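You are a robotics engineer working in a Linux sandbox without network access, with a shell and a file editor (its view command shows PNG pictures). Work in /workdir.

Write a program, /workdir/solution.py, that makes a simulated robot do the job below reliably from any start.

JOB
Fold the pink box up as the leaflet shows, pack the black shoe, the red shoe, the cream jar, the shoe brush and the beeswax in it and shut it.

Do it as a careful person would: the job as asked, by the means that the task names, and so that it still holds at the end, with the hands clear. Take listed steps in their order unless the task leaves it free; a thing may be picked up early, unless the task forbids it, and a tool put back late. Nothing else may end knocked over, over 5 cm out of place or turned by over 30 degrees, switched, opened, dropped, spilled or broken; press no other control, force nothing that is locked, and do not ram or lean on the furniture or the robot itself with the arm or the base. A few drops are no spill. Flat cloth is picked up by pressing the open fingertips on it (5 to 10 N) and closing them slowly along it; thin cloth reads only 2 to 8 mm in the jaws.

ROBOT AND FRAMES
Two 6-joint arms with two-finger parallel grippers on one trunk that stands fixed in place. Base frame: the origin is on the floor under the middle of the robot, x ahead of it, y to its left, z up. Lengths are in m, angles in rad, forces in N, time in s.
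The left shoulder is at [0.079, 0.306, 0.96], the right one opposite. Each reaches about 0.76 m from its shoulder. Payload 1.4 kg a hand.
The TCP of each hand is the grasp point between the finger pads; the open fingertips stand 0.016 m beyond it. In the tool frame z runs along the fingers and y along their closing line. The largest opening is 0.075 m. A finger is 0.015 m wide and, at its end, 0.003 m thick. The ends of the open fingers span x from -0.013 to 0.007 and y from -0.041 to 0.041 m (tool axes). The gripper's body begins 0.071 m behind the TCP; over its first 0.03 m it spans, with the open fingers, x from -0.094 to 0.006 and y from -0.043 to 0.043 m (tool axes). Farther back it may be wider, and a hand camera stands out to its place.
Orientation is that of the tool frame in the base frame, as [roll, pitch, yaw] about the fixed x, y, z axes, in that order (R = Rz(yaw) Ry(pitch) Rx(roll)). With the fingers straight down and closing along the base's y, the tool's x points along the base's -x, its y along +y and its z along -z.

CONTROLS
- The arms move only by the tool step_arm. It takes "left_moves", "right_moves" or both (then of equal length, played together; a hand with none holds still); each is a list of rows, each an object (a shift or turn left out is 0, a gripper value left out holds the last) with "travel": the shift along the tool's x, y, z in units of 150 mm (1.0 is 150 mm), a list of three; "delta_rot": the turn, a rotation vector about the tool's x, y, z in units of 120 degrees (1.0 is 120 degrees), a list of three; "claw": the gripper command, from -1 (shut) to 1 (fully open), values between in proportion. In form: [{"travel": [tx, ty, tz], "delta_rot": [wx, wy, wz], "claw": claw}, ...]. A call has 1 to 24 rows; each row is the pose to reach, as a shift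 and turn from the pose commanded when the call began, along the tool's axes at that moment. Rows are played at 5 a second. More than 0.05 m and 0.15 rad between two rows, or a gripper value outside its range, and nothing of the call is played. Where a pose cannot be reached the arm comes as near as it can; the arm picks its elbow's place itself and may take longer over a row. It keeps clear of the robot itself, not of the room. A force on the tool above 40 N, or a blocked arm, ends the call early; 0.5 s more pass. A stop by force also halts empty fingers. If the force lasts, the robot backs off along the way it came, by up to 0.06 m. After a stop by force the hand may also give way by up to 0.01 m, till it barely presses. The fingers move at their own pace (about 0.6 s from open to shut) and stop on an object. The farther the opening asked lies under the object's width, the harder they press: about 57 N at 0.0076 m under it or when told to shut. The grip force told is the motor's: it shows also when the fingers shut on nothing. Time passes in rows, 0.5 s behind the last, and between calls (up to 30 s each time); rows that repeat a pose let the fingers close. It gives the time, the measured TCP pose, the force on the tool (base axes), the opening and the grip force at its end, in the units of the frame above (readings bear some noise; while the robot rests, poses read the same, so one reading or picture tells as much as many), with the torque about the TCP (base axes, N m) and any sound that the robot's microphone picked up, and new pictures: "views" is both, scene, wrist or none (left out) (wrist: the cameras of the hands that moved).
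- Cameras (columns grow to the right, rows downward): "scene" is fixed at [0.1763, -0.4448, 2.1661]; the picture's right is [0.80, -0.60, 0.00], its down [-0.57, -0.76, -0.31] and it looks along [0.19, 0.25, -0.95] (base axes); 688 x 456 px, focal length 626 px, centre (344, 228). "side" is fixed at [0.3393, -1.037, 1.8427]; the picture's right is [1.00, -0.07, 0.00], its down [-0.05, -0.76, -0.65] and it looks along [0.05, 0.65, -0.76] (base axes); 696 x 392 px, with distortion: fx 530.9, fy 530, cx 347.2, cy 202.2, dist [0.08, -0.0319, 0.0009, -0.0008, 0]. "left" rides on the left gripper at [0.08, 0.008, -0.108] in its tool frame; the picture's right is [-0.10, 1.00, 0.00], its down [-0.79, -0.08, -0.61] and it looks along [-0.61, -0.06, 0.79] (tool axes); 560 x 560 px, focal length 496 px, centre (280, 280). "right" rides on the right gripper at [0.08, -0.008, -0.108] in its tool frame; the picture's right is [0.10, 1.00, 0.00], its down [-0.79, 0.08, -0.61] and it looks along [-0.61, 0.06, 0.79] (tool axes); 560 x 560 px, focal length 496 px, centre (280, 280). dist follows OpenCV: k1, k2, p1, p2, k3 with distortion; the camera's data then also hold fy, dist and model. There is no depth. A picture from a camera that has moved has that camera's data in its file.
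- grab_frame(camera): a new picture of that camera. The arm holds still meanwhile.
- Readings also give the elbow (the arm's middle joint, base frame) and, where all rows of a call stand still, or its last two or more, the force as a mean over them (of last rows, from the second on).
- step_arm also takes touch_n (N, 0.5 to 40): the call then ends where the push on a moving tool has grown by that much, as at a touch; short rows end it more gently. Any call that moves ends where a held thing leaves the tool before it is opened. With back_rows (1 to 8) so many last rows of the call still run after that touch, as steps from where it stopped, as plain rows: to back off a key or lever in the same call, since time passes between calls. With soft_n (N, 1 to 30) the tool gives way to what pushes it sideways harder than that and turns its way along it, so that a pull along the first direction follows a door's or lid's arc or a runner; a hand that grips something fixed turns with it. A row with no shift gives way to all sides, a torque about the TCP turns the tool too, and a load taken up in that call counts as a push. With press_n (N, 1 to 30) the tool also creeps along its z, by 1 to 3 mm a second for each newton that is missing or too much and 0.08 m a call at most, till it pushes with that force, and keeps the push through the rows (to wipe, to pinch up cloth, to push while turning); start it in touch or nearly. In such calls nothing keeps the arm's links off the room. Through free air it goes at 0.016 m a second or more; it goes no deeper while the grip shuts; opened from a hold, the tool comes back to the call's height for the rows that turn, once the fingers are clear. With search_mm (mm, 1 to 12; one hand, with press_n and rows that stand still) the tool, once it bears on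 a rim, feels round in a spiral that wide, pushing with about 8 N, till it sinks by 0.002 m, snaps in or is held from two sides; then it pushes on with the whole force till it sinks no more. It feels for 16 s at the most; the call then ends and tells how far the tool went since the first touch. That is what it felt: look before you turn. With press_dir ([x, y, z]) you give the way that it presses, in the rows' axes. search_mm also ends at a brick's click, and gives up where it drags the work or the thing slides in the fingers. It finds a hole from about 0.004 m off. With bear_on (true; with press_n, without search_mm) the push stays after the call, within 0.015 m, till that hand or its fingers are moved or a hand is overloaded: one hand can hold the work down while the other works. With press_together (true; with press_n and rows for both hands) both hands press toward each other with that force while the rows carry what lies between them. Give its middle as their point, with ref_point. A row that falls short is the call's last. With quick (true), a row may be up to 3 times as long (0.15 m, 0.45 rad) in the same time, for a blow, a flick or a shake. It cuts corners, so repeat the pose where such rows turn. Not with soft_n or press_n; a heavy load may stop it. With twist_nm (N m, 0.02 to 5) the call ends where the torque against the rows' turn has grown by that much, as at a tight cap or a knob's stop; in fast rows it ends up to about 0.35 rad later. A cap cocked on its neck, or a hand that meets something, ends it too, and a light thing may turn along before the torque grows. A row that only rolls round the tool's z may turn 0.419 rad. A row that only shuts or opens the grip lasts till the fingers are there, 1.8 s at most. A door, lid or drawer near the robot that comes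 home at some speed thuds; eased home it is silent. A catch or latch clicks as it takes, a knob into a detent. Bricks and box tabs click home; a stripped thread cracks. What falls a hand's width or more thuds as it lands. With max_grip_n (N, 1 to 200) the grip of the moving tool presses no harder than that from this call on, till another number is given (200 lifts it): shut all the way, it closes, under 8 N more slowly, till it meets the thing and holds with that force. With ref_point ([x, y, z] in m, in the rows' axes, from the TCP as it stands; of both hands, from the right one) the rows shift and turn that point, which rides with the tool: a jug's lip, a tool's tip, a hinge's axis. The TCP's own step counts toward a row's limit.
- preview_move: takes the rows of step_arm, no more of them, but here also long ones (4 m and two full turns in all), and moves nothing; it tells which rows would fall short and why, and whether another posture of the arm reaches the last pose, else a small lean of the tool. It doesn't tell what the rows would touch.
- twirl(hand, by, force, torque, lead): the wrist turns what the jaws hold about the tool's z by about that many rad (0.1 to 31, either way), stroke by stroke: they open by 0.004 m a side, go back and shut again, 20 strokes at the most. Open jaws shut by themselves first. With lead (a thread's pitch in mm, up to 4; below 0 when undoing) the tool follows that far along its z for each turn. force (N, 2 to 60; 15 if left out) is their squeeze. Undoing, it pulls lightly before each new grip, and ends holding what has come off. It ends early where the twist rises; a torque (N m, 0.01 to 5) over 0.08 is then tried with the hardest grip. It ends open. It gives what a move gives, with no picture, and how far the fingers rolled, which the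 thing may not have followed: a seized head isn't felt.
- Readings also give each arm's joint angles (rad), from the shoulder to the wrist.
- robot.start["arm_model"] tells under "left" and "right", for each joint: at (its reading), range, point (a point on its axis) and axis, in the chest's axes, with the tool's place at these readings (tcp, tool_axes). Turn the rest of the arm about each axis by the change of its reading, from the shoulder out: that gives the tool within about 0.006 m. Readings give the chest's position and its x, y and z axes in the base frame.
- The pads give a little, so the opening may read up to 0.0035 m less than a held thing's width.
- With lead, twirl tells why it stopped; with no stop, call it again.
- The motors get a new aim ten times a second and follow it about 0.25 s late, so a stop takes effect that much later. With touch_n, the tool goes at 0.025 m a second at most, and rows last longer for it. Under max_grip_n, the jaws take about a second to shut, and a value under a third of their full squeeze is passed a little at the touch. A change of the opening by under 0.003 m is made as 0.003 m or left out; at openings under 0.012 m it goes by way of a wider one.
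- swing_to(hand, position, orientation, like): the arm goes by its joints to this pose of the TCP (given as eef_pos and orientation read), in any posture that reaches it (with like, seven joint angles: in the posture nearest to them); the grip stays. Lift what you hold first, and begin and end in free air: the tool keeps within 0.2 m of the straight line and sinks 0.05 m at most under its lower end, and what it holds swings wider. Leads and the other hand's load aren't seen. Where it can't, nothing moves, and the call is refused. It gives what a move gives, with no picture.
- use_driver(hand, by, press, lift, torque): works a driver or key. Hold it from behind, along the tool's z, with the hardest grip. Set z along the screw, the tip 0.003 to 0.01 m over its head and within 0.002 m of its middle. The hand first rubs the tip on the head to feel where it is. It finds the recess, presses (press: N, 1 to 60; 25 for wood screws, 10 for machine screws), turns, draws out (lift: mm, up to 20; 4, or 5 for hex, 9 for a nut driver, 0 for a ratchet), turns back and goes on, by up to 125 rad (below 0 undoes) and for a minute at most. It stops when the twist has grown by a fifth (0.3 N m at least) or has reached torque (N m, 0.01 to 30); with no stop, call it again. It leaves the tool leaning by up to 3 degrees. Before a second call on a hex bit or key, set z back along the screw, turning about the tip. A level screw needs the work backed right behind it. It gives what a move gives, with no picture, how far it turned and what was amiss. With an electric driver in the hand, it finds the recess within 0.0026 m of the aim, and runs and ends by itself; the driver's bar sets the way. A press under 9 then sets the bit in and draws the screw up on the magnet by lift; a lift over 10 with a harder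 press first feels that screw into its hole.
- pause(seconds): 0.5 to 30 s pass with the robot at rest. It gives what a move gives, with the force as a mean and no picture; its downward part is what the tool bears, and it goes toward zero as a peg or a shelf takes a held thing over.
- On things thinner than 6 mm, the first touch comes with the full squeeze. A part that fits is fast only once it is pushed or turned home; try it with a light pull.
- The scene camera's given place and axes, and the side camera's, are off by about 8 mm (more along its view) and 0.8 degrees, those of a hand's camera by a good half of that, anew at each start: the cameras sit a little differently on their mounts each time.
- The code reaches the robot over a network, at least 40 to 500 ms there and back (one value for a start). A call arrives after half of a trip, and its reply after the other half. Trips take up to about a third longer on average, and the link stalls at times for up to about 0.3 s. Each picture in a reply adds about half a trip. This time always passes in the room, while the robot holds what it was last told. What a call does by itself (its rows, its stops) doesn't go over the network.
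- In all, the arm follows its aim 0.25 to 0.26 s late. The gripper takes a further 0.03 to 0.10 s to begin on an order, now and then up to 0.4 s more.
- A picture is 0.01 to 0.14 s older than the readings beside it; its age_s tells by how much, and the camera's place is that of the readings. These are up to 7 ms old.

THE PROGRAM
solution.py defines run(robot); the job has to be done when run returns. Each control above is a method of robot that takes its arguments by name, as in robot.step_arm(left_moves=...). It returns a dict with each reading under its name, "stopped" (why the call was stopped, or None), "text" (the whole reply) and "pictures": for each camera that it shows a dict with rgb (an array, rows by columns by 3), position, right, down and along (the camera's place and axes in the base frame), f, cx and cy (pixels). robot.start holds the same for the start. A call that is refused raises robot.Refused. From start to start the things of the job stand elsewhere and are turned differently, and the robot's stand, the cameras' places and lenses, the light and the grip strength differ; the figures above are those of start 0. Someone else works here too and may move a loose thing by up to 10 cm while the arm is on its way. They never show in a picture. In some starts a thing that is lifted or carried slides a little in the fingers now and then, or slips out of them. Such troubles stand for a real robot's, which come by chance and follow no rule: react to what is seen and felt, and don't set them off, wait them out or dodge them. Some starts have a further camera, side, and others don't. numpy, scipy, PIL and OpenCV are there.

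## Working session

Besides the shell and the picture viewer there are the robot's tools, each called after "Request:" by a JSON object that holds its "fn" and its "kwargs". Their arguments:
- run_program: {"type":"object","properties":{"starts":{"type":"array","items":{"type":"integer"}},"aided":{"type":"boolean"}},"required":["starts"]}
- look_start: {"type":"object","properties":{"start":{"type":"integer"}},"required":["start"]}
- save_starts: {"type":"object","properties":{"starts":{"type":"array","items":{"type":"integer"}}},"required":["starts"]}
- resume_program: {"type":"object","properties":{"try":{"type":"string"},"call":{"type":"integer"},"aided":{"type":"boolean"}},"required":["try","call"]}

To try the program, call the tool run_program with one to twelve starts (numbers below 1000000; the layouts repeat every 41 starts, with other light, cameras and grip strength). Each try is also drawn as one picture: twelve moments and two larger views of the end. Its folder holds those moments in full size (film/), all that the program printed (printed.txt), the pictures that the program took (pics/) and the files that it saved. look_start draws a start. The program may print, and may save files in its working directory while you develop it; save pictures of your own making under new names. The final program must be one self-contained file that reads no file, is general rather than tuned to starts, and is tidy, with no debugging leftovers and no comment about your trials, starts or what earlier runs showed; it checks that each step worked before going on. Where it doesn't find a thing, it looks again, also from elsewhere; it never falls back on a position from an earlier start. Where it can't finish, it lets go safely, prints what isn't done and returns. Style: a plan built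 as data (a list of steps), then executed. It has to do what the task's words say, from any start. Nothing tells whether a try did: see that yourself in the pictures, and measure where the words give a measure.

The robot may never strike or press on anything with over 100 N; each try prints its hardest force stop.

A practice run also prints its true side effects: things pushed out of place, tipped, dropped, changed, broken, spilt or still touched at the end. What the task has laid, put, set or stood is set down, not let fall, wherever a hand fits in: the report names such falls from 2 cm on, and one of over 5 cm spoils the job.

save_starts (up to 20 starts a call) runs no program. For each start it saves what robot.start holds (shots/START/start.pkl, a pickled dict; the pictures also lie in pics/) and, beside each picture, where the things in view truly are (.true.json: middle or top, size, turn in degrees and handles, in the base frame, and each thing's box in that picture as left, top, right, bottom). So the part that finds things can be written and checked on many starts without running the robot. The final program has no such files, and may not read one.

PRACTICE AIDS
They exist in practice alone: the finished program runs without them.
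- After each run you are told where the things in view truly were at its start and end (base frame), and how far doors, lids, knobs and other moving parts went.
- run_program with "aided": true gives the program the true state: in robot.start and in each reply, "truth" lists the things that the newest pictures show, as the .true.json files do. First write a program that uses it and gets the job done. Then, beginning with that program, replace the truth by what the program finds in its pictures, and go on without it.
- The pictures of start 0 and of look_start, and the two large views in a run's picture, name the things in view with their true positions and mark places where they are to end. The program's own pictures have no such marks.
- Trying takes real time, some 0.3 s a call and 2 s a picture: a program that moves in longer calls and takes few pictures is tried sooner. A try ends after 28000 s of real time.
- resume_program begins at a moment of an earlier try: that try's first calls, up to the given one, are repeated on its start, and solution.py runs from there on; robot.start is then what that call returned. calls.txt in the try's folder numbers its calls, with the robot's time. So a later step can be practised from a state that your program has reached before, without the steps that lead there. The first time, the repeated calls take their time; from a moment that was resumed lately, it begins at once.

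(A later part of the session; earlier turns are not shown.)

```bash
cd /workdir && grep -n "see .* \(left\|right\)" runs/108_start135/log.txt | tail -30 | head -14; grep -n "lid felt" runs/108_start135/log.txt | cut -c1-220;  grep -n "lid felt" runs/107_start144/log.txt runs/107_start127/log.txt | cut -c1-220; python3 - <<'E'
from vdev import *
I=[]
for r,s,c in ((108,139,761),(108,139,782),(108,139,799)):
    v,W,d=V(r,s,c); I.append(overlay(v,W,1))
mont(I,3)
E
```

```text
339:    see 695 left 0.69
407:    see 834 left 1.00
426:    see 873 left 1.00
433:    see 886 right 0.89
436:    see 895 left 0.68
441:    see 910 right 0.91
463:    see 928 right 0.09
484:    see 943 right 0.03
503:    see 958 right 0.03
530:    see 981 right 0.87
533:    see 986 left 0.83
542:    see 1010 left 0.78
548:    see 1024 right 0.85
551:    see 1029 left 0.78
443:  lid felt (np.float64(22.409087615850954), np.float64(45.48680196421884)) SL93 SR93 FL86 FR92 BL93 BR90 FW90 WT80 IW100 BW90 LID69 WL92 WR95 FLAP76 393 112 z741 yaw30 t0
466:  lid felt (np.float64(25.27878583717922), np.float64(54.76396460330049)) SL93 SR93 FL86 FR92 BL93 BR90 FW90 WT80 IW100 BW90 LID67 WL92 WR95 FLAP81 389 119 z741 yaw32 t0
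487:  lid felt (np.float64(24.879753245447898), np.float64(61.66624914067669)) SL93 SR93 FL86 FR92 BL93 BR90 FW90 WT80 IW100 BW90 LID65 WL92 WR95 FLAP81 380 134 z741 yaw33 t0
506:  lid felt (np.float64(24.710829080314966), np.float64(65.82754886041488)) SL93 SR93 FL86 FR92 BL93 BR90 FW90 WT80 IW100 BW90 LID65 WL92 WR95 FLAP81 378 138 z741 yaw33 t0
runs/107_start144/log.txt:498:  lid felt (np.float64(23.855449328954816), np.float64(45.26114910063576)) SL90 SR92 FL86 FR86 BL94 BR93 FW90 WT80 IW100 BW90 LID66 WL96 WR93 FLAP70 343 -25 z741 yaw-179 t0
runs/107_start127/log.txt:397:  lid felt (np.float64(18.48240923405946), np.float64(47.143959769549454)) SL91 SR92 FL86 FR86 BL94 BR89 FW90 WT80 IW100 BW90 LID75 WL90 WR93 FLAP68 398 -80 z741 yaw150 t0
runs/107_start127/log.txt:463:  lid felt (np.float64(19.135391536958764), np.float64(47.282771685796135)) SL92 SR92 FL86 FR86 BL94 BR89 FW90 WT80 IW100 BW91 LID75 WL90 WR93 FLAP68 398 -81 z741 yaw150 t0
```

View /workdir/v/a.png

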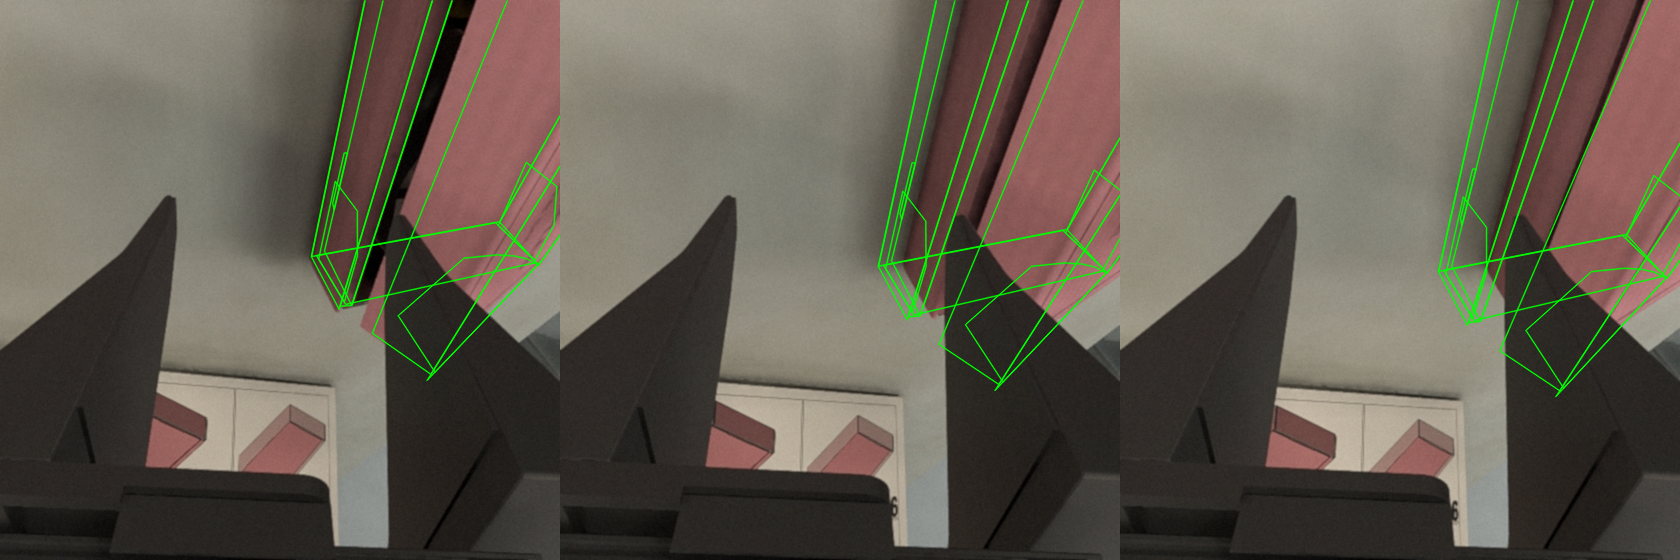

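```bash
cd /workdir && cat > t_re.py <<'E'
from vdev import *
for r,s,c in ((108,139,761),(108,139,782),(108,139,799),(108,139,815),(108,135,910),(108,135,928),(108,135,943),(108,135,958)):
    v,W,d=V(r,s,c); T=d['truth']; b=T['pink box']; before=W.box()
    W.set_angle('back wall',88,2); W.set_angle('lid',W.angle('lid')+4,6); W.set_angle('lid flap',68,3)
    W.set_box(W.box(W.search_box(v,32,6,grain=4)),6,2)
    sh=W.see_box(v,None,(30,20))
    print(s,c,'%.2f'%sh,W.state[:3],'moved',apply(inverse(before),W.box()[:3,3])[:2],'BW%.0f LID%.0f F%.0f'%tuple(map(W.angle,('back wall','lid','lid flap'))),'|',np.array(b['centre'][:2])*1000,b['yaw'],[T['pink box '+k]['now'] for k in ('back wall','lid','lid flap')])
E
python3 t_re.py
```

```text
139 761 0.95 [393.4  70.9  31.3] moved [-1.7 -3.6] BW89 LID69 F67 | [391.  78.] 30.0 [90.6, 66.9, 67.5]
139 782 0.83 [386.3  88.3  30.4] moved [ 0.9 15.6] BW89 LID75 F68 | [384.  89.] 32.0 [85.0, 78.5, 68.0]
139 799 0.13 [377.3  94.3  32. ] moved [-3.9 25.3] BW88 LID69 F68 | [377. 100.] 33.0 [85.3, 80.3, 67.9]
139 815 0.13 [373.3  98.3  30. ] moved [-5.3 30.8] BW88 LID69 F68 | [376. 103.] 33.0 [85.3, 80.5, 67.6]
135 910 0.92 [402.1 108.9  29.8] moved [-0.3  0.2] BW89 LID70 F67 | [393. 112.] 30.0 [90.6, 68.6, 67.9]
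135 928 1.00 [402.8 119.8  32.8] moved [6.6 9.6] BW88 LID72 F68 | [389. 119.] 32.0 [85.2, 74.4, 68.4]
135 943 0.66 [385.9 137.6  29.2] moved [ 1.3 30.6] BW88 LID75 F68 | [380. 134.] 33.0 [85.0, 78.4, 68.3]
135 958 0.55 [380.5 134.6  28.8] moved [-4.9 30.9] BW88 LID69 F68 | [378. 138.] 33.0 [85.1, 78.9, 68.4]
```

```bash
cd /workdir && python3 - <<'E'
from ed import *
sub('j_shut.py','''        self.reach = 54.0
''','''        self.reach, self.misfelt = 54.0, 1.5
''')
sub('j_shut.py','''        off = CARD / 2 + FINGER_END * abs(sin(lean - slope))
        x, z = off''','''        slope += self.misfelt * min(slope / 8, 1)
        off = CARD / 2 + FINGER_END * abs(sin(lean - slope))
        x, z = off''')
sub('j_shut.py','''        return bearing(-x, z) - bearing(np.hypot(x, z), off), np.hypot(x, z)''','''        return bearing(-x, z) - bearing(np.hypot(x, z), off) - self.misfelt, np.hypot(x, z)''')
sub('j_shut.py','''STAGES = ((25, 2, 56, 0.5), (25, -5, 54, 2.6), (24, -11, 52, 3.5), (22, -16, 50, 3.9))''','''STAGES = ((24, 2, 56, 0.5), (24, -5, 54, 2.6), (23, -11, 52, 3.5), (21, -16, 50, 3.9))''')
sub('j_shut.py','''DESCENT = ((18, -16, 43, 3.9), (14, -15, 38, 3.7), (10, -14, 38, 3.2))''','''DESCENT = ((17, -16, 43, 3.9), (13, -15, 38, 3.7), (9, -14, 38, 3.2))''')
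sub('j_shut.py','''[self.on_lid(26), self.on_lid(8, 45, -4.5, 12)]]''','''[self.on_lid(25), self.on_lid(7, 45, -4.5, 12)]]''')
sub('j_shut.py','''self.hooked(36), self.on_lid(31, -12), self.on_lid(28, 15),''','''self.hooked(36), self.on_lid(30, -12), self.on_lid(27, 15),''')
sub('j_shut.py','''for stage in ((34, -12), (33, -12), (32, 0), (31, 15), (30, 30), (29, 45))]''','''for stage in ((33, -12), (32, -12), (31, 0), (30, 15), (29, 30), (28, 45))]''')
sub('j_shut.py','lead_lid(cell, sweep, horn, 25, 22, 57, 0, within=1.5)','lead_lid(cell, sweep, horn, 24, 22, 57, 0, within=1.5)')
sub('j_shut.py','''            cell.world.set_angle("lid", 90 - sweep.feel_lid()[0], 3)
            with contextlib.suppress(Stuck):
                check_box(cell, [horn.arm.hand], sweep, horn)
''','''            see_lid(cell, sweep, horn)
''')
sub('j_shut.py','''def steer_flap_in(''','''def see_lid(cell, sweep, horn):
    """Let both hands follow the box, which may have slid, and learn by how much the lid's slope is misfelt."""
    world, before, view = cell.world, cell.world.box(), cell.look(horn.arm.hand)
    world.set_angle("lid", 180 - world.angle("back wall") - sweep.feel_lid()[0], 3)
    world.doubt_box(2, 0.7)
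    trial = copy.deepcopy(world)
    if trial.see_box(view) < 0.7:
        trial = copy.deepcopy(world)
        trial.set_angle("back wall", 87, 2)
        trial.set_angle("lid", world.angle("lid") + 5, 6)
        trial.set_box(trial.box(trial.search_box(view, 32, 6, grain=4)), 6, 2)
        if trial.see_box(view, wider=(30, 20)) < 0.6:
            return
    world.state, world.covariance = trial.state, trial.covariance
    for way in (sweep, horn):
        way.follow(before, world.box())
    seen = 180 - world.angle("back wall") - world.angle("lid")
    sweep.misfelt = np.clip(sweep.misfelt + sweep.feel_lid()[0] - seen, -1, 5)


def steer_flap_in(''')
sub('j_shut.py','''        sweep.arm.move(sweep.on_lid(27, 45, -2, 3), step=4)
        if sweep.feel_lid()[0] < 18:''','''        sweep.arm.move(sweep.on_lid(26, 45, -2, 3), step=4)
        if sweep.feel_lid()[0] < 16:''')
sub('j_shut.py','print("  lid felt", sweep.feel_lid(),','print("  lid felt", sweep.feel_lid(), "mis %.1f" % sweep.misfelt,')
E
sed -i 's/^check_box = show = checkpoint = lambda \*a: None/check_box = show = checkpoint = see_lid = lambda *a: None/' dryrun.py; cat v/alldry.txt | wc -l
```

```text
16
```

```bash
cd /workdir && grep -h "^Setback" runs/10[4-8]_start*/log.txt | sed 's/left\|right/X/g' | cut -c1-110 | sort | uniq -c | sort -rn; grep -l "left the tool" runs/10[4-8]_start*/log.txt | wc -l; grep -h -B1 -A2 "left the tool" runs/10[4-8]_start*/log.txt | cut -c1-150 | head -60
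```

```text
     41 Setback: the fingers did not hook over the lid's rim
     27 Setback: the hand did not get hold of the box
     26 Setback: there is no place for the box at which the arms can go on
     19 Setback: an arm cannot follow its way
     18 Setback: it found no way there; nothing moved
     15 Setback: the box is not where it was
     12 Setback: the box cannot be made out
      9 Setback: there is no place to put the red shoe aside
      9 Setback: the black shoe is not where it was
      9 Setback: the black shoe is not between the jaws
      8 Setback: the inner wall slipped off the finger
      8 Setback: the X side slipped off the finger
      6 Setback: the X front ear is not between the jaws
      5 Setback: the lid did not stay folded
      5 Setback: the inner wall's tabs did not click into their slots
      5 Setback: the arms cannot reach what is to be done
      4 Setback: the lid's flap would not go in
      4 Setback: the X side is not between the jaws
      3 Setback: the front wall slipped off the finger
      2 Setback: the shoe brush did not come down to its place
      2 Setback: the red shoe is not between the jaws
      2 Setback: the red shoe did not come down to its place
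      2 Setback: the lid has come open again
      2 Setback: the cream jar is not where it was
      2 Setback: the X side slipped from the jaws
      2 Setback: a move was stopped (stopped in row 5 (X hand): the held thing X the tool; the commanded pose is now t
      2 Setback: a move was stopped (stopped in row 2 (X hand): the arm was blocked (hand on something outside); the c
      1 Setback: there is no place to put the black shoe aside
      1 Setback: the shoe brush is not where it was
      1 Setback: the red shoe slipped from the jaws
      1 Setback: the red shoe is not where it was
      1 Setback: the fingers did not get under the lid
      1 Setback: the fingers came down on the black shoe
      1 Setback: the beeswax is not where it was
      1 Setback: the X wing is not between the jaws
      1 Setback: a move was stopped (stopped in row 16 (X hand): the arm was blocked (hand on something outside); the 
      1 Setback: a move was stopped (stopped in row 1 (X hand): the arm was blocked; the commanded pose is now the mea
      1 Setback: a move was stopped (stopped in row 1 (X hand): the arm was blocked (hand on something outside); the c
37
  602 gripped miss [-0.4 -0.3 -0.1] P [-0.2  0.4  0.2] g26 SL88 FL90 BL89 WL87
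  !! 603 stopped in row 5 (right hand): the held thing left the tool; the commanded pose is now the measured one
Setback: a move was stopped (stopped in row 5 (right hand): the held thing left the tool; the commanded pose is now the measured one)
    see 611 scene 0.87
  survey [470.5 -41.5  97.6] SL92 SR91 FL85 FR93 BL89 BR88 FW90 WT80 IW100 BW28 LID4 WL94 WR93 FLAP70 | 482 -42 z741 yaw98 t0 WL87 missing ['black sho
--
  171 astride tip [17.9 12.9] P [ 0.1 -0.1  0.3] g40 SL39
  !! 172 stopped in row 4 (right hand): the held thing left the tool; the commanded pose is now the measured one
  173 clamped tip [-5.3 28.6] P [ 1.5 -0.1 -4.3] g2 SL70
  175 over tip [-20.7  15.5] P [ 3.6  0.2 -5. ] g2 SL148 FL-29 BL-30
--
  378 ('down', 19) tip [-26.  16.] P [ 1.6 -0.1 -8. ] g42 FL89 FR90 BL87 BR89 FW88 WT97 IW40
  !! 379 stopped in row 6 (left hand): the held thing left the tool; the commanded pose is now the measured one
  !! 380 stopped in row 2 (left hand): the held thing left the tool; the commanded pose is now the measured one
  !! 382 stopped in row 2 (left hand): the held thing left the tool; the commanded pose is now the measured one
  !! 384 stopped in row 2 (left hand): the held thing left the tool; the commanded pose is now the measured one
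  387 pinched tip [-1.4  5. ] P [ -0.1  -0.6 -22.1] g8 SR88 FL90 FR90 BL87 BR89 FW90 WT69 IW111
  391 ('pushed', 15, 11.9) tip [-3.6  2.2] P [  0.2  -0.6 -21.1] g14 SR88 FL90 FR90 BL87 BR89 FW90 WT70 IW102
--
  268 astride tip [16.4 15.3] P [-0.1 -0.3 -0.2] g40 SL42
  !! 269 stopped in row 4 (right hand): the held thing left the tool; the commanded pose is now the measured one
  270 clamped tip [-3.6 29.6] P [ 1.  -0.1 -4.1] g2 SL66
  272 over tip [-19.5  18.9] P [ 3.2  0.8 -5.4] g2 SL145 FL-20 BL-21
--
  415 ('down', 13) tip [-28.2   0.9] P [ 2.7  0.1 -5.6] g43 SL91 FL91 FR91 BL89 FW90 WT98 IW43
  !! 416 stopped in row 10 (right hand): the held thing left the tool; the commanded pose is now the measured one
  !! 419 stopped in row 2 (right hand): the held thing left the tool; the commanded pose is now the measured one
  422 pinched tip [-0.1  5.6] P [ -0.3   0.2 -22.3] g8 SL88 FL90 FR90 BL89 FW90 WT68 IW112
  425 ('pushed', 15, 9.6) tip [-1.2 -0.5] P [ -0.1   0.4 -20.1] g12 SL88 FL90 FR90 BL89 FW90 WT70 IW106
--
  373 ('down', 13) tip [-29.    1.4] P [ 2.9 -0.8 -5.8] g42 SL90 FL90 FR90 BL89 BR89 FW89 WT98 IW42
  !! 374 stopped in row 11 (right hand): the held thing left the tool; the commanded pose is now the measured one
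  !! 377 stopped in row 2 (right hand): the held thing left the tool; the commanded pose is now the measured one
  380 pinched tip [-0.4  7.8] P [  0.5  -1.  -23.1] g8 SL89 FL90 FR90 BL89 BR89 FW90 WT71 IW110
  !! 384 heard: click, click
--
  418 ('down', 19) tip [-32.6  13.3] P [ 2.9 -0.3 -5.9] g43 FL90 FR89 BL89 BR89 FW88 WT97 IW35
  !! 420 stopped in row 2 (right hand): the held thing left the tool; the commanded pose is now the measured one
  424 pinched tip [-1.4  5.8] P [  0.4  -0.7 -22.5] g8 FL90 FR90 BL89 BR89 FW90 WT71 IW109
  !! 427 heard: click, click
--
  323 ('down', 13) tip [-31.4   7.8] P [ 3.  -0.7 -4.6] g42 SL90 FL90 FR89 BL89 FW88 WT97 IW36
  !! 325 stopped in row 2 (right hand): the held thing left the tool; the commanded pose is now the measured one
  !! 326 stopped in row 1 (right hand): the held thing left the tool; the commanded pose is now the measured one
  !! 329 stopped in row 2 (right hand): the held thing left the tool; the commanded pose is now the measured one
  332 pinched tip [0.1 8.2] P [ -0.5  -0.8 -23.1] g8 SL88 FL90 FR90 BL89 FW90 WT67 IW113
  336 ('pushed', 15, 18.5) tip [-1.7  0.7] P [ -0.1  -0.9 -20.5] g12 SL88 FL90 FR90 BL89 FW90 WT70 IW105
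--
  squeezed 3.1
  !! 275 stopped in row 7 (right hand): the held thing left the tool; the commanded pose is now the measured one
  277 over tip [-17.8   7.8] P [ 1.1  0.1 -3.3] g0 SR13
  279 rel tip [ 5.8 76.1] P [ 0.1 -0.1  0.7] g24 SR25
--
  196 astride tip [15.5 15.2] P [-0.   0.1 -0.2] g40.0/0 SR45
  !! 197 stopped in row 4 (right hand): the held thing left the tool; the commanded pose is now the measured one
  198 clamped tip [-0.8 28.7] P [ 0.6  0.5 -4.2] g2.0/56 SR72
  squeezed 3.2
--
  384 ('down', 13) tip [-29.5  13.6] P [ 2.2 -0.  -6.6] g42.7/2 SL90 FL90 FR90 BL89 FW88 WT98 IW39
  !! 385 stopped in row 8 (right hand): the held thing left the tool; the commanded pose is now the measured one
```

```bash
cd /workdir && grep -l "Setback: a move was stopped (stopped in row 5\|red shoe slipped from" runs/10[4-8]_start*/log.txt; for r in 107 108; do for d in runs/${r}_start*; do echo "$d: $(grep '^Setback' $d/log.txt | cut -c10-60 | uniq -c | tr '\n' ';' | tr -s ' ')" | cut -c1-330; done; done; ls runs/108_start201 | grep -v "view_\|ck_"; head -30 runs/108_start201/printed.txt
```

```text
runs/104_start13/log.txt
runs/107_start125/log.txt
runs/108_start137/log.txt
runs/107_start125:  1 an arm cannot follow its way; 1 a move was stopped (stopped in row 5 (left hand): t;
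runs/107_start127:  1 it found no way there; nothing moved; 1 the box cannot be made out; 8 the fingers did not hook over the lid's rim;
runs/107_start128:  1 an arm cannot follow its way; 3 the box cannot be made out; 1 the inner wall's tabs did not click into their slot; 6 the box is not where it was; 1 the box cannot be made out; 1 the box is not where it was;
runs/107_start129: 
runs/107_start130:  2 it found no way there; nothing moved;
runs/107_start131: 
runs/107_start132:  2 the inner wall's tabs did not click into their slot; 3 the hand did not get hold of the box; 1 an arm cannot follow its way; 1 the inner wall's tabs did not click into their slot; 2 the box is not where it was;
runs/107_start133:  2 the right side slipped off the finger; 1 an arm cannot follow its way; 1 a move was stopped (stopped in row 2 (left hand): t; 1 a move was stopped (stopped in row 16 (left hand): ; 1 an arm cannot follow its way; 2 the arms cannot reach what is to be done; 1 the box cannot be made out;
runs/107_start135:  1 an arm cannot follow its way; 1 the inner wall's tabs did not click into their slot; 8 the inner wall slipped off the finger;
runs/107_start136:  1 an arm cannot follow its way; 1 the box cannot be made out;
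runs/107_start144:  3 the left side is not between the jaws; 1 the beeswax is not where it was; 1 the box cannot be made out;
runs/107_start160:  3 there is no place to put the red shoe aside; 1 the left side is not between the jaws; 1 an arm cannot follow its way; 3 the hand did not get hold of the box; 6 there is no place to put the red shoe aside;
runs/108_start127:  1 the red shoe is not where it was; 4 it found no way there; nothing moved;
runs/108_start128:  1 an arm cannot follow its way; 1 a move was stopped (stopped in row 1 (left hand): t; 1 an arm cannot follow its way; 2 the front wall slipped off the finger; 1 the arms cannot reach what is to be done;
runs/108_start132:  2 it found no way there; nothing moved; 1 the red shoe is not between the jaws;
runs/108_start135:  1 the fingers came down on the black shoe; 1 the left side slipped off the finger; 1 the front wall slipped off the finger; 1 the lid has come open again; 8 the fingers did not hook over the lid's rim;
runs/108_start137:  1 the red shoe slipped from the jaws; 1 an arm cannot follow its way;
runs/108_start139:  1 the shoe brush is not where it was; 1 the box cannot be made out; 1 the lid has come open again; 4 the hand did not get hold of the box; 2 the box is not where it was; 1 the hand did not get hold of the box;
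runs/108_start140:  1 the red shoe is not between the jaws; 1 an arm cannot follow its way;
runs/108_start142:  1 an arm cannot follow its way; 2 the right side slipped off the finger;
runs/108_start143:  1 the arms cannot reach what is to be done; 9 there is no place for the box at which the arms can;
runs/108_start146:  7 the black shoe is not between the jaws; 1 there is no place for the box at which the arms can;
runs/108_start185:  1 it found no way there; nothing moved; 1 the right side slipped off the finger; 1 the box is not where it was;
runs/108_start201:  6 it found no way there; nothing moved; 1 the arms cannot reach what is to be done; 2 it found no way there; nothing moved;
calls.txt
film
film.png
log.txt
pics
printed.txt
solution.py
Setback: it found no way there; nothing moved
Setback: it found no way there; nothing moved
Setback: it found no way there; nothing moved
Setback: it found no way there; nothing moved
Setback: it found no way there; nothing moved
Setback: it found no way there; nothing moved
Setback: the arms cannot reach what is to be done
Setback: it found no way there; nothing moved
Setback: it found no way there; nothing moved
The box is folded, packed and shut.
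```

```bash
cd /workdir && ./sb.sh 108 137 "slipped from the jaws" 12 16 | cut -c1-200; ./sb.sh 107 125 "stopped in row 5" 8 14 | cut -c1-200;  for s in 128 137 140 142; do ./sb.sh 108 $s "cannot follow" 5 0 | cut -c1-200; done
```

```text
 215 clamped miss [ 0.1 1. -1.2] P [ 0. -0.1 0.4] g2.2/50 FL-18 FR-17 BL-18
 218 over miss [-0.4 0.3 -1. ] P [0.1 0.3 0.4] g2.2/50 FL-18 FR151 BL-18 BR-18
 219 rel miss [ 0.7 -0.1 -1.5] P [-0.2 0.6 0.9] g20.2/0 FL-18 BL-18
 survey [385.1 -98.2 108.2] FL-18 BL-18 BR-13 | 377 -94 z741 yaw109 t0 BL-18 missing [] bla[15 -6] red[15 -1] cre[ 8 -2] sho[ 9 -6] bee[ 7 -4]
== station [400. 15. 15.] 2.23
== leg [385.1 -98.2 108.2] [400. 15. 15.] 27 of 27 left
== aside red shoe 13 left [298. 289. -11.] [287. 367. 0.]
 look red shoe 0.60 [-1. 2. -2.] 78
 look red shoe 0.55 [ 1. -1. 2.] 65
 233 astride miss [-0.4 -0.3 -0.5] P [0.2 0.1 0.4] g75.1/0 BR-18
 234 gripped miss [-0.8 0.1 -0.6] P [0.2 0.1 0.6] g38.3/18 BR-18
 !! 236 stopped in row 16 (left hand): the held thing left the tool; the commanded pose is now the measured one
Setback: the red shoe slipped from the jaws
 survey [385.1 -98.2 108.2] FL-18 BL-18 BR-12 | 377 -94 z741 yaw109 t0 BL-18 missing [] bla[15 -6] cre[ 8 -2] sho[ 8 -6] bee[ 7 -4] red[15 -1]
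== station [400. 60. 15.] 2.18
== leg [385.1 -98.2 108.2] [400. 60. 15.] 29 of 29 left
== aside black shoe 13 left [ 542. 260. -135.] [512. 367. 0.]
 look black shoe 0.59 [ 1. 1. -2.] 65
 look black shoe 0.66 [-1. -2. 0.] 54
 260 astride miss [ 1.1 -0.4 2.3] P [-0.1 -0.2 -0.6] g74.5/0 
 261 gripped miss [-0. -0.8 -1.5] P [-0.5 -0.3 0.9] g39.4/18 
 look black shoe 0.56 [ 3. 0. -178.3] 45
 267 down miss [0.4 1. 0.9] P [ 0.1 -0.1 -0.4] g39.4/18 BL-18
 look black shoe 0.65 [ 3. 0. -178.] 59
== aside red shoe 13 left [307. 320. 4.] [287. 367. 0.]
 look red shoe 0.46 [ 0. 3. -4.] 78
 look red shoe 0.57 [ 1. -1. 4.] 65
 281 astride miss [1.1 1.1 0.2] P [-0. -0. -0.4] g75.1/0 BR-18
 282 gripped miss [-0.4 0.6 -1.7] P [0.2 0. 1.7] g39.2/17 BR-18
 573 rel miss [-0.3 1.1 -0.9] P [0.2 0.2 0.1] g19.9/0 WR88 FLAP68
 survey [460.1 -59.8 90.6] SL93 BL94 BW26 LID6 WL93 WR94 FLAP68 | 458 -66 z741 yaw90 t0 WL87 missing [] cre[9 8] sho[8 8] bee[7 5] red[-2 9] bla[0 8]
== STAGE 7 pack the things
== DO red shoe score 18 at [460.1 -59.8 90.6] Grasp l{}(0, -15, 0) c2 Grasp l{}(0, -15, 0) c5
 look red shoe 0.66 [-1. 3. 0.] 63
 look red shoe 0.66 [ 0. -2. 0.] 54
 592 astride miss [ 0.3 -1.2 1.7] P [-0.2 0. -0.4] g74.8/0 WR88
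 593 gripped miss [-1.4 -1.4 -1. ] P [-0.1 0. 0.4] g38.2/16 WR88
 !! 594 stopped in row 5 (left hand): the held thing left the tool; the commanded pose is now the measured one
Setback: a move was stopped (stopped in row 5 (left hand): the held thing left the tool; the commanded pose is now the measured one)
 survey [460.4 -59.8 90.6] SL93 BL94 BW26 LID6 WL93 WR94 FLAP69 | 458 -66 z741 yaw90 t0 WL87 missing [] cre[9 8] sho[8 8] bee[7 5] red[-3 9] bla[0 8]
== DO red shoe score 18 at [460.4 -59.8 90.6] Grasp l{}(0, -15, 0) c2 Grasp l{}(0, -15, 0) c5
 look red shoe 0.67 [ 0. 2. -2.] 63
 look red shoe 0.66 [-1. -1. 0.] 54
 618 astride miss [-0.5 2. 0.6] P [ 0. -0.1 -0.2] g75.0/0 WR88
 619 gripped miss [-2.9 2. -2.7] P [-0.4 0. 1.1] g37.9/16 WR88
 look red shoe 0.33 [ -2. -5. -178.6] 43
 625 down miss [0.1 1.2 0.1] P [-0.2 0.2 0.1] g37.9/16 BW31 WR88
 look red shoe 0.68 [ 2. 2. -180.6] 57
 survey [460.4 -59.9 90.6] SL93 BL94 BW26 LID6 WL93 WR94 FLAP69 | 458 -66 z741 yaw90 t0 WL87 missing [] cre[9 8] sho[8 8] bee[7 5] bla[0 8] red[5 8]
== DO cream jar score 18 at [460.4 -59.9 90.6] Grasp r{}(0, -30, 0) c3 Grasp r{}(0, -30, 0) c6
 look cream jar 0.83 [ 0. -2. -6.] 64
 642 astride miss [1.3 0.1 0.9] P [-0.1 0.1 -0.2] g74.5/0 WL87
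== leg [ 402.5 -195.1 -3.8] [ 379.3 -152.2 68.5] 16 of 22 [(array([-105., 88.]), 15), (array([ 100., -140.]), 30)]
 check ('left', 'right') True [1.2 0.1]
 !! 135 left hand out of reach, approached as far as the arm can: row 9 (row 9: the arm would meet the other arm; short by 0.004 m and 0.017 rad)
 !! 136 left hand out of reach, approached as far as the arm can: row 3 (row 3: the arm would meet the other arm; short by 0.004 m and 0.0 rad)
 !! 137 left hand out of reach, approached as far as the arm can: row 1 (row 1: the arm would meet the other arm; short by 0.004 m and 0.0 rad)
Setback: an arm cannot follow its way
 check ['right', 'left'] True [1.1 0.2]
 353 hold miss [-1.3 0.6 -0.7] P [-0.2 0.2 -7.9] g75.1/0 BL-18
 check ['left', 'right'] True [1.8 0.3]
 357 clamped miss [-2.1 0.2 0.6] P [ 0.1 0.1 -0.4] g1.8/50 BL34
 !! 358 left hand out of reach, approached as far as the arm can: row 20 (row 20: the arm would meet the other arm; short by 0.003 m and 0.105 rad)
Setback: an arm cannot follow its way
 survey [ 386. -257.7 10.4] | 390 -256 z741 yaw11 t0 missing ['black shoe', 'red shoe'] cre[-5 -4] sho[-5 -4] bee[-5 -3] red[-3 -1] bla[-1 0]
== leg [ 386. -257.7 10.4] [364.9 0.4 50.7] 14 of 17 [(array([ 85., 252.]), 0), (array([-100., -140.]), 0)]
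 check ('left', 'right') True [0.7 0. ]
 !! 135 left hand out of reach, approached as far as the arm can: row 2 (row 2: the arm would meet the robot's body; short by 0.006 m and 0.017 rad)
 !! 136 left hand out of reach, approached as far as the arm can: row 1 (row 1: the arm would meet the robot's body; short by 0.011 m and 0.035 rad)
Setback: an arm cannot follow its way
== leg [ 422.7 -140.9 -10.5] [ 373.1 -112.5 80.9] 20 of 25 [(array([-105., 88.]), 15), (array([-100., -140.]), 0)]
 check ('left', 'right') True [1.2 0.1]
 !! 95 left hand out of reach, approached as far as the arm can: row 10 (row 10: the arm would meet the other arm; short by 0.005 m and 0.0 rad)
 !! 96 left hand out of reach, approached as far as the arm can: row 1 (row 1: the arm would meet the other arm; short by 0.008 m and 0.0 rad)
 !! 97 left hand out of reach, approached as far as the arm can: row 1 (row 1: the arm would meet the other arm; short by 0.007 m and 0.0 rad)
Setback: an arm cannot follow its way
```

```bash
cd /workdir && cat > final.py <<'E'
# builds the final solution.py from src/ (no debugging lines)
import glob, re, ast, sys
text = ''.join(open(f).read().rstrip('\n') + '\n\n\n' for f in sorted(glob.glob('/workdir/src/*.py')))
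lines = [l for l in text.split('\n') if not l.endswith('#D') and not l.lstrip().startswith('show(')]
text = re.sub(r'\n{4,}', '\n\n\n', '\n'.join(lines)).rstrip('\n') + '\n'
out = sys.argv[1] if len(sys.argv) > 1 else '/workdir/solution.py'
tree = ast.parse(text); open(out, 'w').write(text)
defined = {n.name for n in ast.walk(tree) if isinstance(n, (ast.FunctionDef, ast.ClassDef))} | {n.id for n in ast.walk(tree) if isinstance(n, ast.Name) and isinstance(n.ctx, ast.Store)} | {(a.asname or a.name) for n in ast.walk(tree) if isinstance(n, (ast.Import, ast.ImportFrom)) for a in n.names}
args = {a.arg for n in ast.walk(tree) if isinstance(n, ast.arguments) for a in n.args + n.kwonlyargs + [x for x in (n.vararg, n.kwarg) if x]} | {n.name for n in ast.walk(tree) if isinstance(n, ast.ExceptHandler)}
used = {n.id for n in ast.walk(tree) if isinstance(n, ast.Name) and isinstance(n.ctx, ast.Load)}; attrs = {n.attr for n in ast.walk(tree) if isinstance(n, ast.Attribute) and isinstance(n.ctx, ast.Load)}
import builtins
print('unused', sorted(n for n in defined - used - attrs if not n.startswith('__')))
print('undefined', sorted(used - defined - args - set(dir(builtins))))
print('unread attrs', sorted({n.attr for n in ast.walk(tree) if isinstance(n, ast.Attribute) and isinstance(n.ctx, ast.Store)} - attrs))
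print(len(text.split('\n')), 'lines; longest', sorted(map(len, text.split('\n')))[-5:], 'over 140:', sum(len(l) > 140 for l in text.split('\n')))
E
python3 final.py /tmp/final_try.py; sleep 200; sort -n v/alldry.txt | sed 's/The box is folded, packed and shut./ok/' | cut -c1-150
```

```text
unused ['TOP_WIDTH', '_', 'run', 'title']
undefined []
unread attrs ['ahead']
2650 lines; longest [146, 148, 149, 153, 153] over 140: 9
0 ok | calls 457 cpu 25 legs 9 aside 5 setbacks 0 long 0 scores 20 17 14 14 18 16 19 19 13 20 13 13 19 22 15 15 12 17 15 17
1 ok | calls 432 cpu 23 legs 7 aside 1 setbacks 0 long 0 scores 20 18 14 14 22 18 20 16 13 22 13 13 19 22 13 15 18 13 18
2 ok | calls 454 cpu 30 legs 8 aside 2 setbacks 0 long 0 scores 17 20 14 14 19 15 22 19 16 22 13 13 19 20 19 15 13 13 18
3 ok | calls 479 cpu 33 legs 9 aside 10 setbacks 0 long 0 scores 20 14 18 14 22 19 17 18 17 22 13 13 17 20 19 13 12 12 15 15 16
4 ok | calls 474 cpu 21 legs 10 aside 3 setbacks 0 long 0 scores 17 17 14 14 22 22 22 17 14 22 13 13 17 20 20 13 15 15 17
5 ok | calls 515 cpu 35 legs 11 aside 12 setbacks 0 long 0 scores 20 17 14 14 22 22 19 17 14 22 13 13 20 22 18 13 12 12 20 8 18
6 ok | calls 499 cpu 35 legs 11 aside 8 setbacks 0 long 0 scores 20 17 14 14 18 16 19 19 13 19 13 13 19 19 20 12 22 12 17 15 16
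7 ok | calls 457 cpu 44 legs 9 aside 5 setbacks 0 long 0 scores 17 20 14 14 19 15 22 19 16 22 13 13 19 18 19 15 12 13 9 18
8 ok | calls 480 cpu 41 legs 11 aside 3 setbacks 0 long 0 scores 20 17 14 14 22 22 19 16 18 22 13 13 16 20 15 15 11 11 18
9 ok | calls 503 cpu 32 legs 8 aside 5 setbacks 0 long 0 scores 20 17 14 14 22 22 17 22 14 22 13 13 16 18 18 18 13 11 18
10 ok | calls 482 cpu 38 legs 8 aside 10 setbacks 0 long 0 scores 17 21 14 14 22 22 19 16 13 22 13 13 19 22 13 12 15 12 17 13 17
11 ok | calls 485 cpu 40 legs 11 aside 5 setbacks 0 long 0 scores 21 18 14 14 15 20 19 16 18 22 13 13 19 22 19 12 18 15 11 16
12 ok | calls 465 cpu 33 legs 10 aside 2 setbacks 0 long 0 scores 17 20 14 14 22 22 22 17 14 22 13 13 19 22 15 16 10 9 18
13 ok | calls 493 cpu 40 legs 9 aside 12 setbacks 0 long 0 scores 22 22 14 14 22 22 19 16 18 22 13 13 16 18 17 15 12 19 12 12 18
14 ok | calls 455 cpu 29 legs 9 aside 2 setbacks 0 long 0 scores 17 20 14 14 19 15 22 19 18 22 13 13 19 15 15 13 15 11 18
15 ok | calls 458 cpu 30 legs 8 aside 7 setbacks 0 long 0 scores 22 22 14 14 22 19 22 17 14 22 13 13 19 17 15 15 13 12 15 17
16 ok | calls 460 cpu 36 legs 10 aside 2 setbacks 0 long 0 scores 17 17 14 14 22 22 19 17 14 22 13 13 19 22 19 17 13 10 18
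17 ok | calls 468 cpu 27 legs 11 aside 1 setbacks 0 long 0 scores 17 20 14 14 19 15 18 22 18 22 13 13 20 20 22 18 13 13 18
18 ok | calls 466 cpu 24 legs 10 aside 2 setbacks 0 long 0 scores 13 18 14 14 22 22 22 17 14 22 13 13 19 22 19 17 13 18 18
19 ok | calls 451 cpu 28 legs 8 aside 5 setbacks 0 long 0 scores 20 17 14 14 22 19 19 16 13 22 13 13 19 20 19 13 12 17 18 18
20 ok | calls 459 cpu 30 legs 10 aside 2 setbacks 0 long 0 scores 20 17 14 14 22 22 19 17 14 22 13 13 19 19 17 19 15 13 18
21 ok | calls 515 cpu 21 legs 13 aside 3 setbacks 0 long 0 scores 17 20 14 14 19 15 17 22 18 22 13 13 20 22 17 18 15 15 18
22 ok | calls 444 cpu 23 legs 9 aside 1 setbacks 0 long 0 scores 22 21 14 14 18 20 20 16 13 22 13 13 20 18 22 18 16 13 18
23 ok | calls 446 cpu 41 legs 7 aside 10 setbacks 0 long 0 scores 20 14 12 14 22 13 22 18 16 22 13 13 16 20 19 13 12 13 12 18 18
24 ok | calls 436 cpu 33 legs 7 aside 1 setbacks 0 long 0 scores 17 20 14 14 22 22 17 16 13 22 13 13 19 20 19 17 15 15 18
25 ok | calls 460 cpu 37 legs 8 aside 6 setbacks 0 long 0 scores 21 14 12 14 22 19 22 18 16 22 13 13 16 20 18 15 13 12 13 18
26 ok | calls 440 cpu 34 legs 7 aside 2 setbacks 0 long 0 scores 17 20 14 14 19 15 22 19 16 22 13 13 19 18 19 18 13 13 18
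27 ok | calls 465 cpu 31 legs 8 aside 10 setbacks 0 long 0 scores 17 20 14 14 22 22 19 16 13 22 13 13 19 22 18 13 12 12 20 15 18
28 ok | calls 465 cpu 30 legs 8 aside 3 setbacks 0 long 0 scores 20 17 14 14 22 19 22 16 13 22 13 13 16 18 19 15 13 13 18
29 ok | calls 446 cpu 30 legs 9 aside 1 setbacks 0 long 0 scores 20 17 14 14 18 16 19 19 13 19 13 13 20 17 22 18 15 11 16
30 ok | calls 458 cpu 34 legs 9 aside 2 setbacks 0 long 0 scores 20 16 14 14 22 22 19 16 18 22 13 13 19 20 19 18 13 13 18
31 ok | calls 481 cpu 28 legs 9 aside 3 setbacks 0 long 0 scores 17 20 14 14 22 22 22 20 16 22 13 13 19 22 19 15 15 11 18
```

```bash
cd /workdir && sleep 150; sort -n v/alldry.txt | sed 's/The box is folded, packed and shut./ok/' | cut -c1-150 | tail -9; ./mk.sh empty.py && rm -rf old/src16 && cp -r src old/src16
```

```text
32 ok | calls 458 cpu 48 legs 9 aside 2 setbacks 0 long 0 scores 17 20 14 14 22 22 19 16 18 22 13 13 19 18 19 13 12 5 18
33 ok | calls 447 cpu 29 legs 9 aside 1 setbacks 0 long 0 scores 20 17 14 14 22 22 17 22 14 22 13 13 16 20 15 13 13 17 18
34 ok | calls 448 cpu 28 legs 8 aside 2 setbacks 0 long 0 scores 17 20 14 14 22 22 22 17 14 22 13 13 19 22 19 15 13 11 18
35 ok | calls 492 cpu 28 legs 10 aside 4 setbacks 0 long 0 scores 17 20 14 14 19 15 17 22 17 22 13 13 20 22 20 15 13 15 18
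36 ok | calls 473 cpu 31 legs 9 aside 3 setbacks 0 long 0 scores 20 19 14 14 22 22 20 16 16 22 13 13 19 22 17 17 13 15 18
37 ok | calls 492 cpu 29 legs 11 aside 3 setbacks 0 long 0 scores 20 18 14 14 22 22 19 17 14 22 13 13 20 22 17 15 10 15 18
38 ok | calls 443 cpu 29 legs 8 aside 4 setbacks 0 long 0 scores 20 17 14 14 18 16 19 19 13 19 13 13 19 19 22 13 12 17 13 17
39 ok | calls 450 cpu 27 legs 8 aside 5 setbacks 0 long 0 scores 17 20 14 14 22 22 22 17 14 22 13 13 19 22 17 14 12 16 15 18
40 ok | calls 478 cpu 42 legs 11 aside 3 setbacks 0 long 0 scores 20 14 12 14 22 22 20 17 17 22 13 13 20 18 18 13 13 12 17
```

Request:
{"fn": "run_program", "kwargs": {"starts": [217,221,225,228,242,226,205,216,229,230,231,233], "aided": true}}

```text
start 217: the program ran to its end; ended at 1539 s after 813 calls; force stops 0; side effects: none; picture: runs/109_start217/film.png
truly, at the start (base frame, m): pink box middle [0.392, -0.116, 0.741], turned 4.0 degrees; black shoe middle [0.406, 0.237, 0.755], turned -4.0 degrees; pink box inside top [0.392, -0.115, 0.743], turned 4.0 degrees; red shoe middle [0.235, 0.298, 0.755], turned -171.0 degrees; cream jar middle [0.286, -0.345, 0.755], turned 31.0 degrees; shoe brush middle [0.546, -0.447, 0.753], turned -171.0 degrees; beeswax middle [0.34, -0.432, 0.751], turned 28.0 degrees; pink box left lid wing middle [0.249, 0.052, 0.741], turned to 0.0 degrees (shut 90.0, open 0.0); pink box left back ear middle [0.245, -0.036, 0.741], turned to 0.0 degrees (shut 90.0, open 0.0); pink box inner wall middle [0.4, -0.253, 0.741], turned to 0.0 degrees (shut 90.0, open 0.0); pink box lid middle [0.381, 0.058, 0.741], turned to 0.0 degrees (shut 90.0, open 0.0); pink box wall top middle [0.399, -0.23, 0.741], turned to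 -0.0 degrees (shut 90.0, open 0.0); pink box back wall middle [0.386, -0.027, 0.741], turned to -0.0 degrees (shut 90.0, open 0.0); pink box left front ear middle [0.256, -0.216, 0.741], turned to 0.0 degrees (shut 90.0, open 0.0); pink box lid flap middle [0.376, 0.138, 0.741], turned to 0.0 degrees (shut 90.0, open 0.0); pink box front wall middle [0.397, -0.206, 0.741], turned to -0.0 degrees (shut 90.0, open 0.0)
truly, at the end (base frame, m): pink box middle [0.3, 0.048, 0.741], turned -180.0 degrees; black shoe middle [0.252, 0.07, 0.758], turned -92.0 degrees; pink box inside top [0.3, 0.046, 0.743], turned -180.0 degrees; red shoe middle [0.258, 0.016, 0.758], turned -89.0 degrees; cream jar middle [0.383, 0.068, 0.758], turned 11.0 degrees; shoe brush middle [0.366, 0.008, 0.756], turned -90.0 degrees; beeswax middle [0.333, 0.068, 0.754], turned 92.0 degrees; orange last forepart middle [0.276, -0.545, 0.767], turned -90.0 degrees; red last forepart middle [0.277, -0.63, 0.767], turned -90.0 degrees; green last forepart middle [0.276, -0.715, 0.767], turned -90.0 degrees; yellow last forepart middle [0.421, -0.63, 0.767], turned -90.0 degrees; blue last forepart middle [0.421, -0.715, 0.767], turned -90.0 degrees
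truly, parts that move: pink box left lid wing turns from 90 (shut) to 0 (open) degrees: 0 at the start, -0.6 to 149 on the way, 87.3 at the end; pink box left back ear turns from 90 (shut) to 0 (open) degrees: 0 at the start, -40.4 to 151.5 on the way, 89.3 at the end; pink box inner wall turns from 90 (shut) to 0 (open) degrees: 0 at the start, -0.1 to 110.7 on the way, 101.8 at the end; pink box lid turns from 90 (shut) to 0 (open) degrees: 0 at the start, -0.6 to 95.8 on the way, 95.8 at the end; pink box wall top turns from 90 (shut) to 0 (open) degrees: -0 at the start, -0 to 98.4 on the way, 77 at the end; pink box back wall turns from 90 (shut) to 0 (open) degrees: -0 at the start, -1.2 to 90.6 on the way, 87.1 at the end; pink box left front ear turns from 90 (shut) to 0 (open) degrees: 0 at the start, -39.9 to 153 on the way, 89.5 at the end; pink box lid flap turns from 90 (shut) to 0 (open) degrees: 0 at the start, 0 to 117.8 on the way, 83.7 at the end
Setback: the arms cannot reach what is to be done
The box is folded, packed and shut.

start 221: the program ran to its end; ended at 1385 s after 835 calls; force stops 0; side effects: none; picture: runs/109_start221/film.png
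truly, at the start (base frame, m): pink box middle [0.421, -0.085, 0.741], turned 17.0 degrees; black shoe middle [0.292, 0.264, 0.755], turned 176.0 degrees; pink box inside top [0.421, -0.083, 0.743], turned 17.0 degrees; red shoe middle [0.424, 0.359, 0.755], turned 116.0 degrees; cream jar middle [0.427, -0.477, 0.755], turned -19.0 degrees; shoe brush middle [0.569, -0.272, 0.753], turned 6.0 degrees; beeswax middle [0.257, -0.336, 0.751], turned 12.0 degrees; pink box left lid wing middle [0.242, 0.045, 0.741], turned to 0.0 degrees (shut 90.0, open 0.0); pink box left front ear middle [0.313, -0.214, 0.741], turned to 0.0 degrees (shut 90.0, open 0.0); pink box lid middle [0.369, 0.082, 0.741], turned to -0.0 degrees (shut 90.0, open 0.0); pink box left back ear middle [0.259, -0.042, 0.741], turned to 0.0 degrees (shut 90.0, open 0.0); pink box lid flap middle [0.345, 0.158, 0.741], turned to 0.0 degrees (shut 90.0, open 0.0); pink box back wall middle [0.394, 0.001, 0.741], turned to -0.0 degrees (shut 90.0, open 0.0); pink box left side middle [0.286, -0.127, 0.741], turned to 0.0 degrees (shut 90.0, open 0.0); pink box wall top middle [0.455, -0.193, 0.741], turned to -0.0 degrees (shut 90.0, open 0.0); pink box front wall middle [0.448, -0.17, 0.741], turned to -0.0 degrees (shut 90.0, open 0.0)
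truly, at the end (base frame, m): pink box middle [0.391, 0.074, 0.741], turned 30.0 degrees; black shoe middle [0.441, 0.074, 0.758], turned -56.0 degrees; pink box inside top [0.39, 0.075, 0.743], turned 30.0 degrees; red shoe middle [0.422, 0.125, 0.758], turned -63.0 degrees; cream jar middle [0.332, 0.016, 0.758], turned -38.0 degrees; shoe brush middle [0.315, 0.077, 0.756], turned -60.0 degrees; beeswax middle [0.372, 0.04, 0.754], turned 119.0 degrees; red last forepart middle [0.327, -0.58, 0.767], turned -90.0 degrees; orange last forepart middle [0.326, -0.495, 0.767], turned -90.0 degrees; green last forepart middle [0.326, -0.665, 0.767], turned -90.0 degrees; yellow last forepart middle [0.471, -0.58, 0.767], turned -90.0 degrees; blue last forepart middle [0.471, -0.665, 0.767], turned -90.0 degrees
truly, parts that move: pink box left lid wing turns from 90 (shut) to 0 (open) degrees: 0 at the start, -0.1 to 148.7 on the way, 87.3 at the end; pink box left front ear turns from 90 (shut) to 0 (open) degrees: 0 at the start, -27.8 to 153.1 on the way, 89.5 at the end; pink box lid turns from 90 (shut) to 0 (open) degrees: -0 at the start, -3 to 95.8 on the way, 95.8 at the end; pink box left back ear turns from 90 (shut) to 0 (open) degrees: 0 at the start, -27.8 to 152.5 on the way, 89.5 at the end; pink box lid flap turns from 90 (shut) to 0 (open) degrees: 0 at the start, 0 to 115 on the way, 83.7 at the end; pink box back wall turns from 90 (shut) to 0 (open) degrees: -0 at the start, -6 to 90.6 on the way, 87.1 at the end; pink box left side turns from 90 (shut) to 0 (open) degrees: 0 at the start, 0 to 147.8 on the way, 88.5 at the end; pink box wall top turns from 90 (shut) to 0 (open) degrees: -0 at the start, -0 to 98.3 on the way, 76 at the end
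The box is folded, packed and shut.

start 225: the program ran to its end; ended at 1573 s after 787 calls; force stops 0; side effects: none; picture: runs/109_start225/film.png
truly, at the start (base frame, m): pink box middle [0.448, -0.174, 0.741], turned -6.0 degrees; black shoe middle [0.485, 0.171, 0.755], turned -109.0 degrees; pink box inside top [0.448, -0.173, 0.743], turned -6.0 degrees; red shoe middle [0.338, 0.174, 0.755], turned -178.0 degrees; cream jar middle [0.617, -0.48, 0.755], turned -115.0 degrees; shoe brush middle [0.486, -0.409, 0.753], turned 83.0 degrees; beeswax middle [0.382, -0.442, 0.751], turned 172.0 degrees; pink box left lid wing middle [0.334, 0.015, 0.741], turned to 0.0 degrees (shut 90.0, open 0.0); pink box inner wall middle [0.435, -0.311, 0.741], turned to 0.0 degrees (shut 90.0, open 0.0); pink box left front ear middle [0.298, -0.251, 0.741], turned to 0.0 degrees (shut 90.0, open 0.0); pink box wall top middle [0.437, -0.287, 0.741], turned to -0.0 degrees (shut 90.0, open 0.0); pink box front wall middle [0.439, -0.264, 0.741], turned to -0.0 degrees (shut 90.0, open 0.0); pink box left back ear middle [0.315, -0.072, 0.741], turned to 0.0 degrees (shut 90.0, open 0.0); pink box left side middle [0.306, -0.16, 0.741], turned to 0.0 degrees (shut 90.0, open 0.0); pink box lid middle [0.465, -0.001, 0.741], turned to -0.0 degrees (shut 90.0, open 0.0); pink box lid flap middle [0.473, 0.079, 0.741], turned to 0.0 degrees (shut 90.0, open 0.0)
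truly, at the end (base frame, m): pink box middle [0.437, -0.094, 0.741], turned 143.0 degrees; black shoe middle [0.41, -0.044, 0.758], turned -127.0 degrees; pink box inside top [0.436, -0.096, 0.743], turned 143.0 degrees; cream jar middle [0.518, -0.124, 0.758], turned -99.0 degrees; shoe brush middle [0.461, -0.163, 0.756], turned -126.0 degrees; beeswax middle [0.478, -0.098, 0.754], turned -123.0 degrees; orange last forepart middle [0.376, -0.595, 0.767], turned -90.0 degrees; red last forepart middle [0.377, -0.68, 0.767], turned -90.0 degrees; green last forepart middle [0.376, -0.765, 0.767], turned -90.0 degrees; yellow last forepart middle [0.521, -0.68, 0.767], turned -90.0 degrees; blue last forepart middle [0.521, -0.765, 0.767], turned -90.0 degrees
truly, parts that move: pink box left lid wing turns from 90 (shut) to 0 (open) degrees: 0 at the start, 0 to 149 on the way, 87.6 at the end; pink box inner wall turns from 90 (shut) to 0 (open) degrees: 0 at the start, 0 to 109 on the way, 100 at the end; pink box left front ear turns from 90 (shut) to 0 (open) degrees: 0 at the start, -41.2 to 152.5 on the way, 89.5 at the end; pink box wall top turns from 90 (shut) to 0 (open) degrees: -0 at the start, -0.1 to 98.4 on the way, 78.8 at the end; pink box front wall turns from 90 (shut) to 0 (open) degrees: -0 at the start, -0.1 to 91.3 on the way, 89.4 at the end; pink box left back ear turns from 90 (shut) to 0 (open) degrees: 0 at the start, -41.8 to 151.9 on the way, 89.3 at the end; pink box left side turns from 90 (shut) to 0 (open) degrees: 0 at the start, 0 to 151.2 on the way, 90.2 at the end; pink box lid turns from 90 (shut) to 0 (open) degrees: -0 at the start, -0.7 to 95.8 on the way, 95.8 at the end
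The box is folded, packed and shut.

start 228: the program ran to its end; ended at 1396 s after 861 calls; force stops 0; side effects: none; picture: runs/109_start228/film.png
truly, at the start (base frame, m): pink box middle [0.451, -0.095, 0.741], turned -165.0 degrees; black shoe middle [0.658, 0.181, 0.755], turned 130.0 degrees; pink box inside top [0.451, -0.097, 0.743], turned -165.0 degrees; red shoe middle [0.477, 0.314, 0.755], turned -88.0 degrees; cream jar middle [0.464, -0.445, 0.755], turned 6.0 degrees; shoe brush middle [0.365, -0.484, 0.753], turned -88.0 degrees; beeswax middle [0.628, -0.458, 0.751], turned 169.0 degrees; pink box right lid wing middle [0.367, -0.3, 0.741], turned to 0.0 degrees (shut 90.0, open 0.0); pink box right back ear middle [0.336, -0.217, 0.741], turned to 0.0 degrees (shut 90.0, open 0.0); pink box right side middle [0.313, -0.131, 0.741], turned to 0.0 degrees (shut 90.0, open 0.0); pink box lid middle [0.495, -0.264, 0.741], turned to 0.0 degrees (shut 90.0, open 0.0); pink box back wall middle [0.473, -0.182, 0.741], turned to -0.0 degrees (shut 90.0, open 0.0); pink box lid flap middle [0.515, -0.342, 0.741], turned to 0.0 degrees (shut 90.0, open 0.0); orange last forepart middle [0.426, -0.545, 0.767], turned -90.0 degrees; pink box right front ear middle [0.29, -0.043, 0.741], turned to 0.0 degrees (shut 90.0, open 0.0); pink box left lid wing middle [0.623, -0.233, 0.741], turned to 0.0 degrees (shut 90.0, open 0.0)
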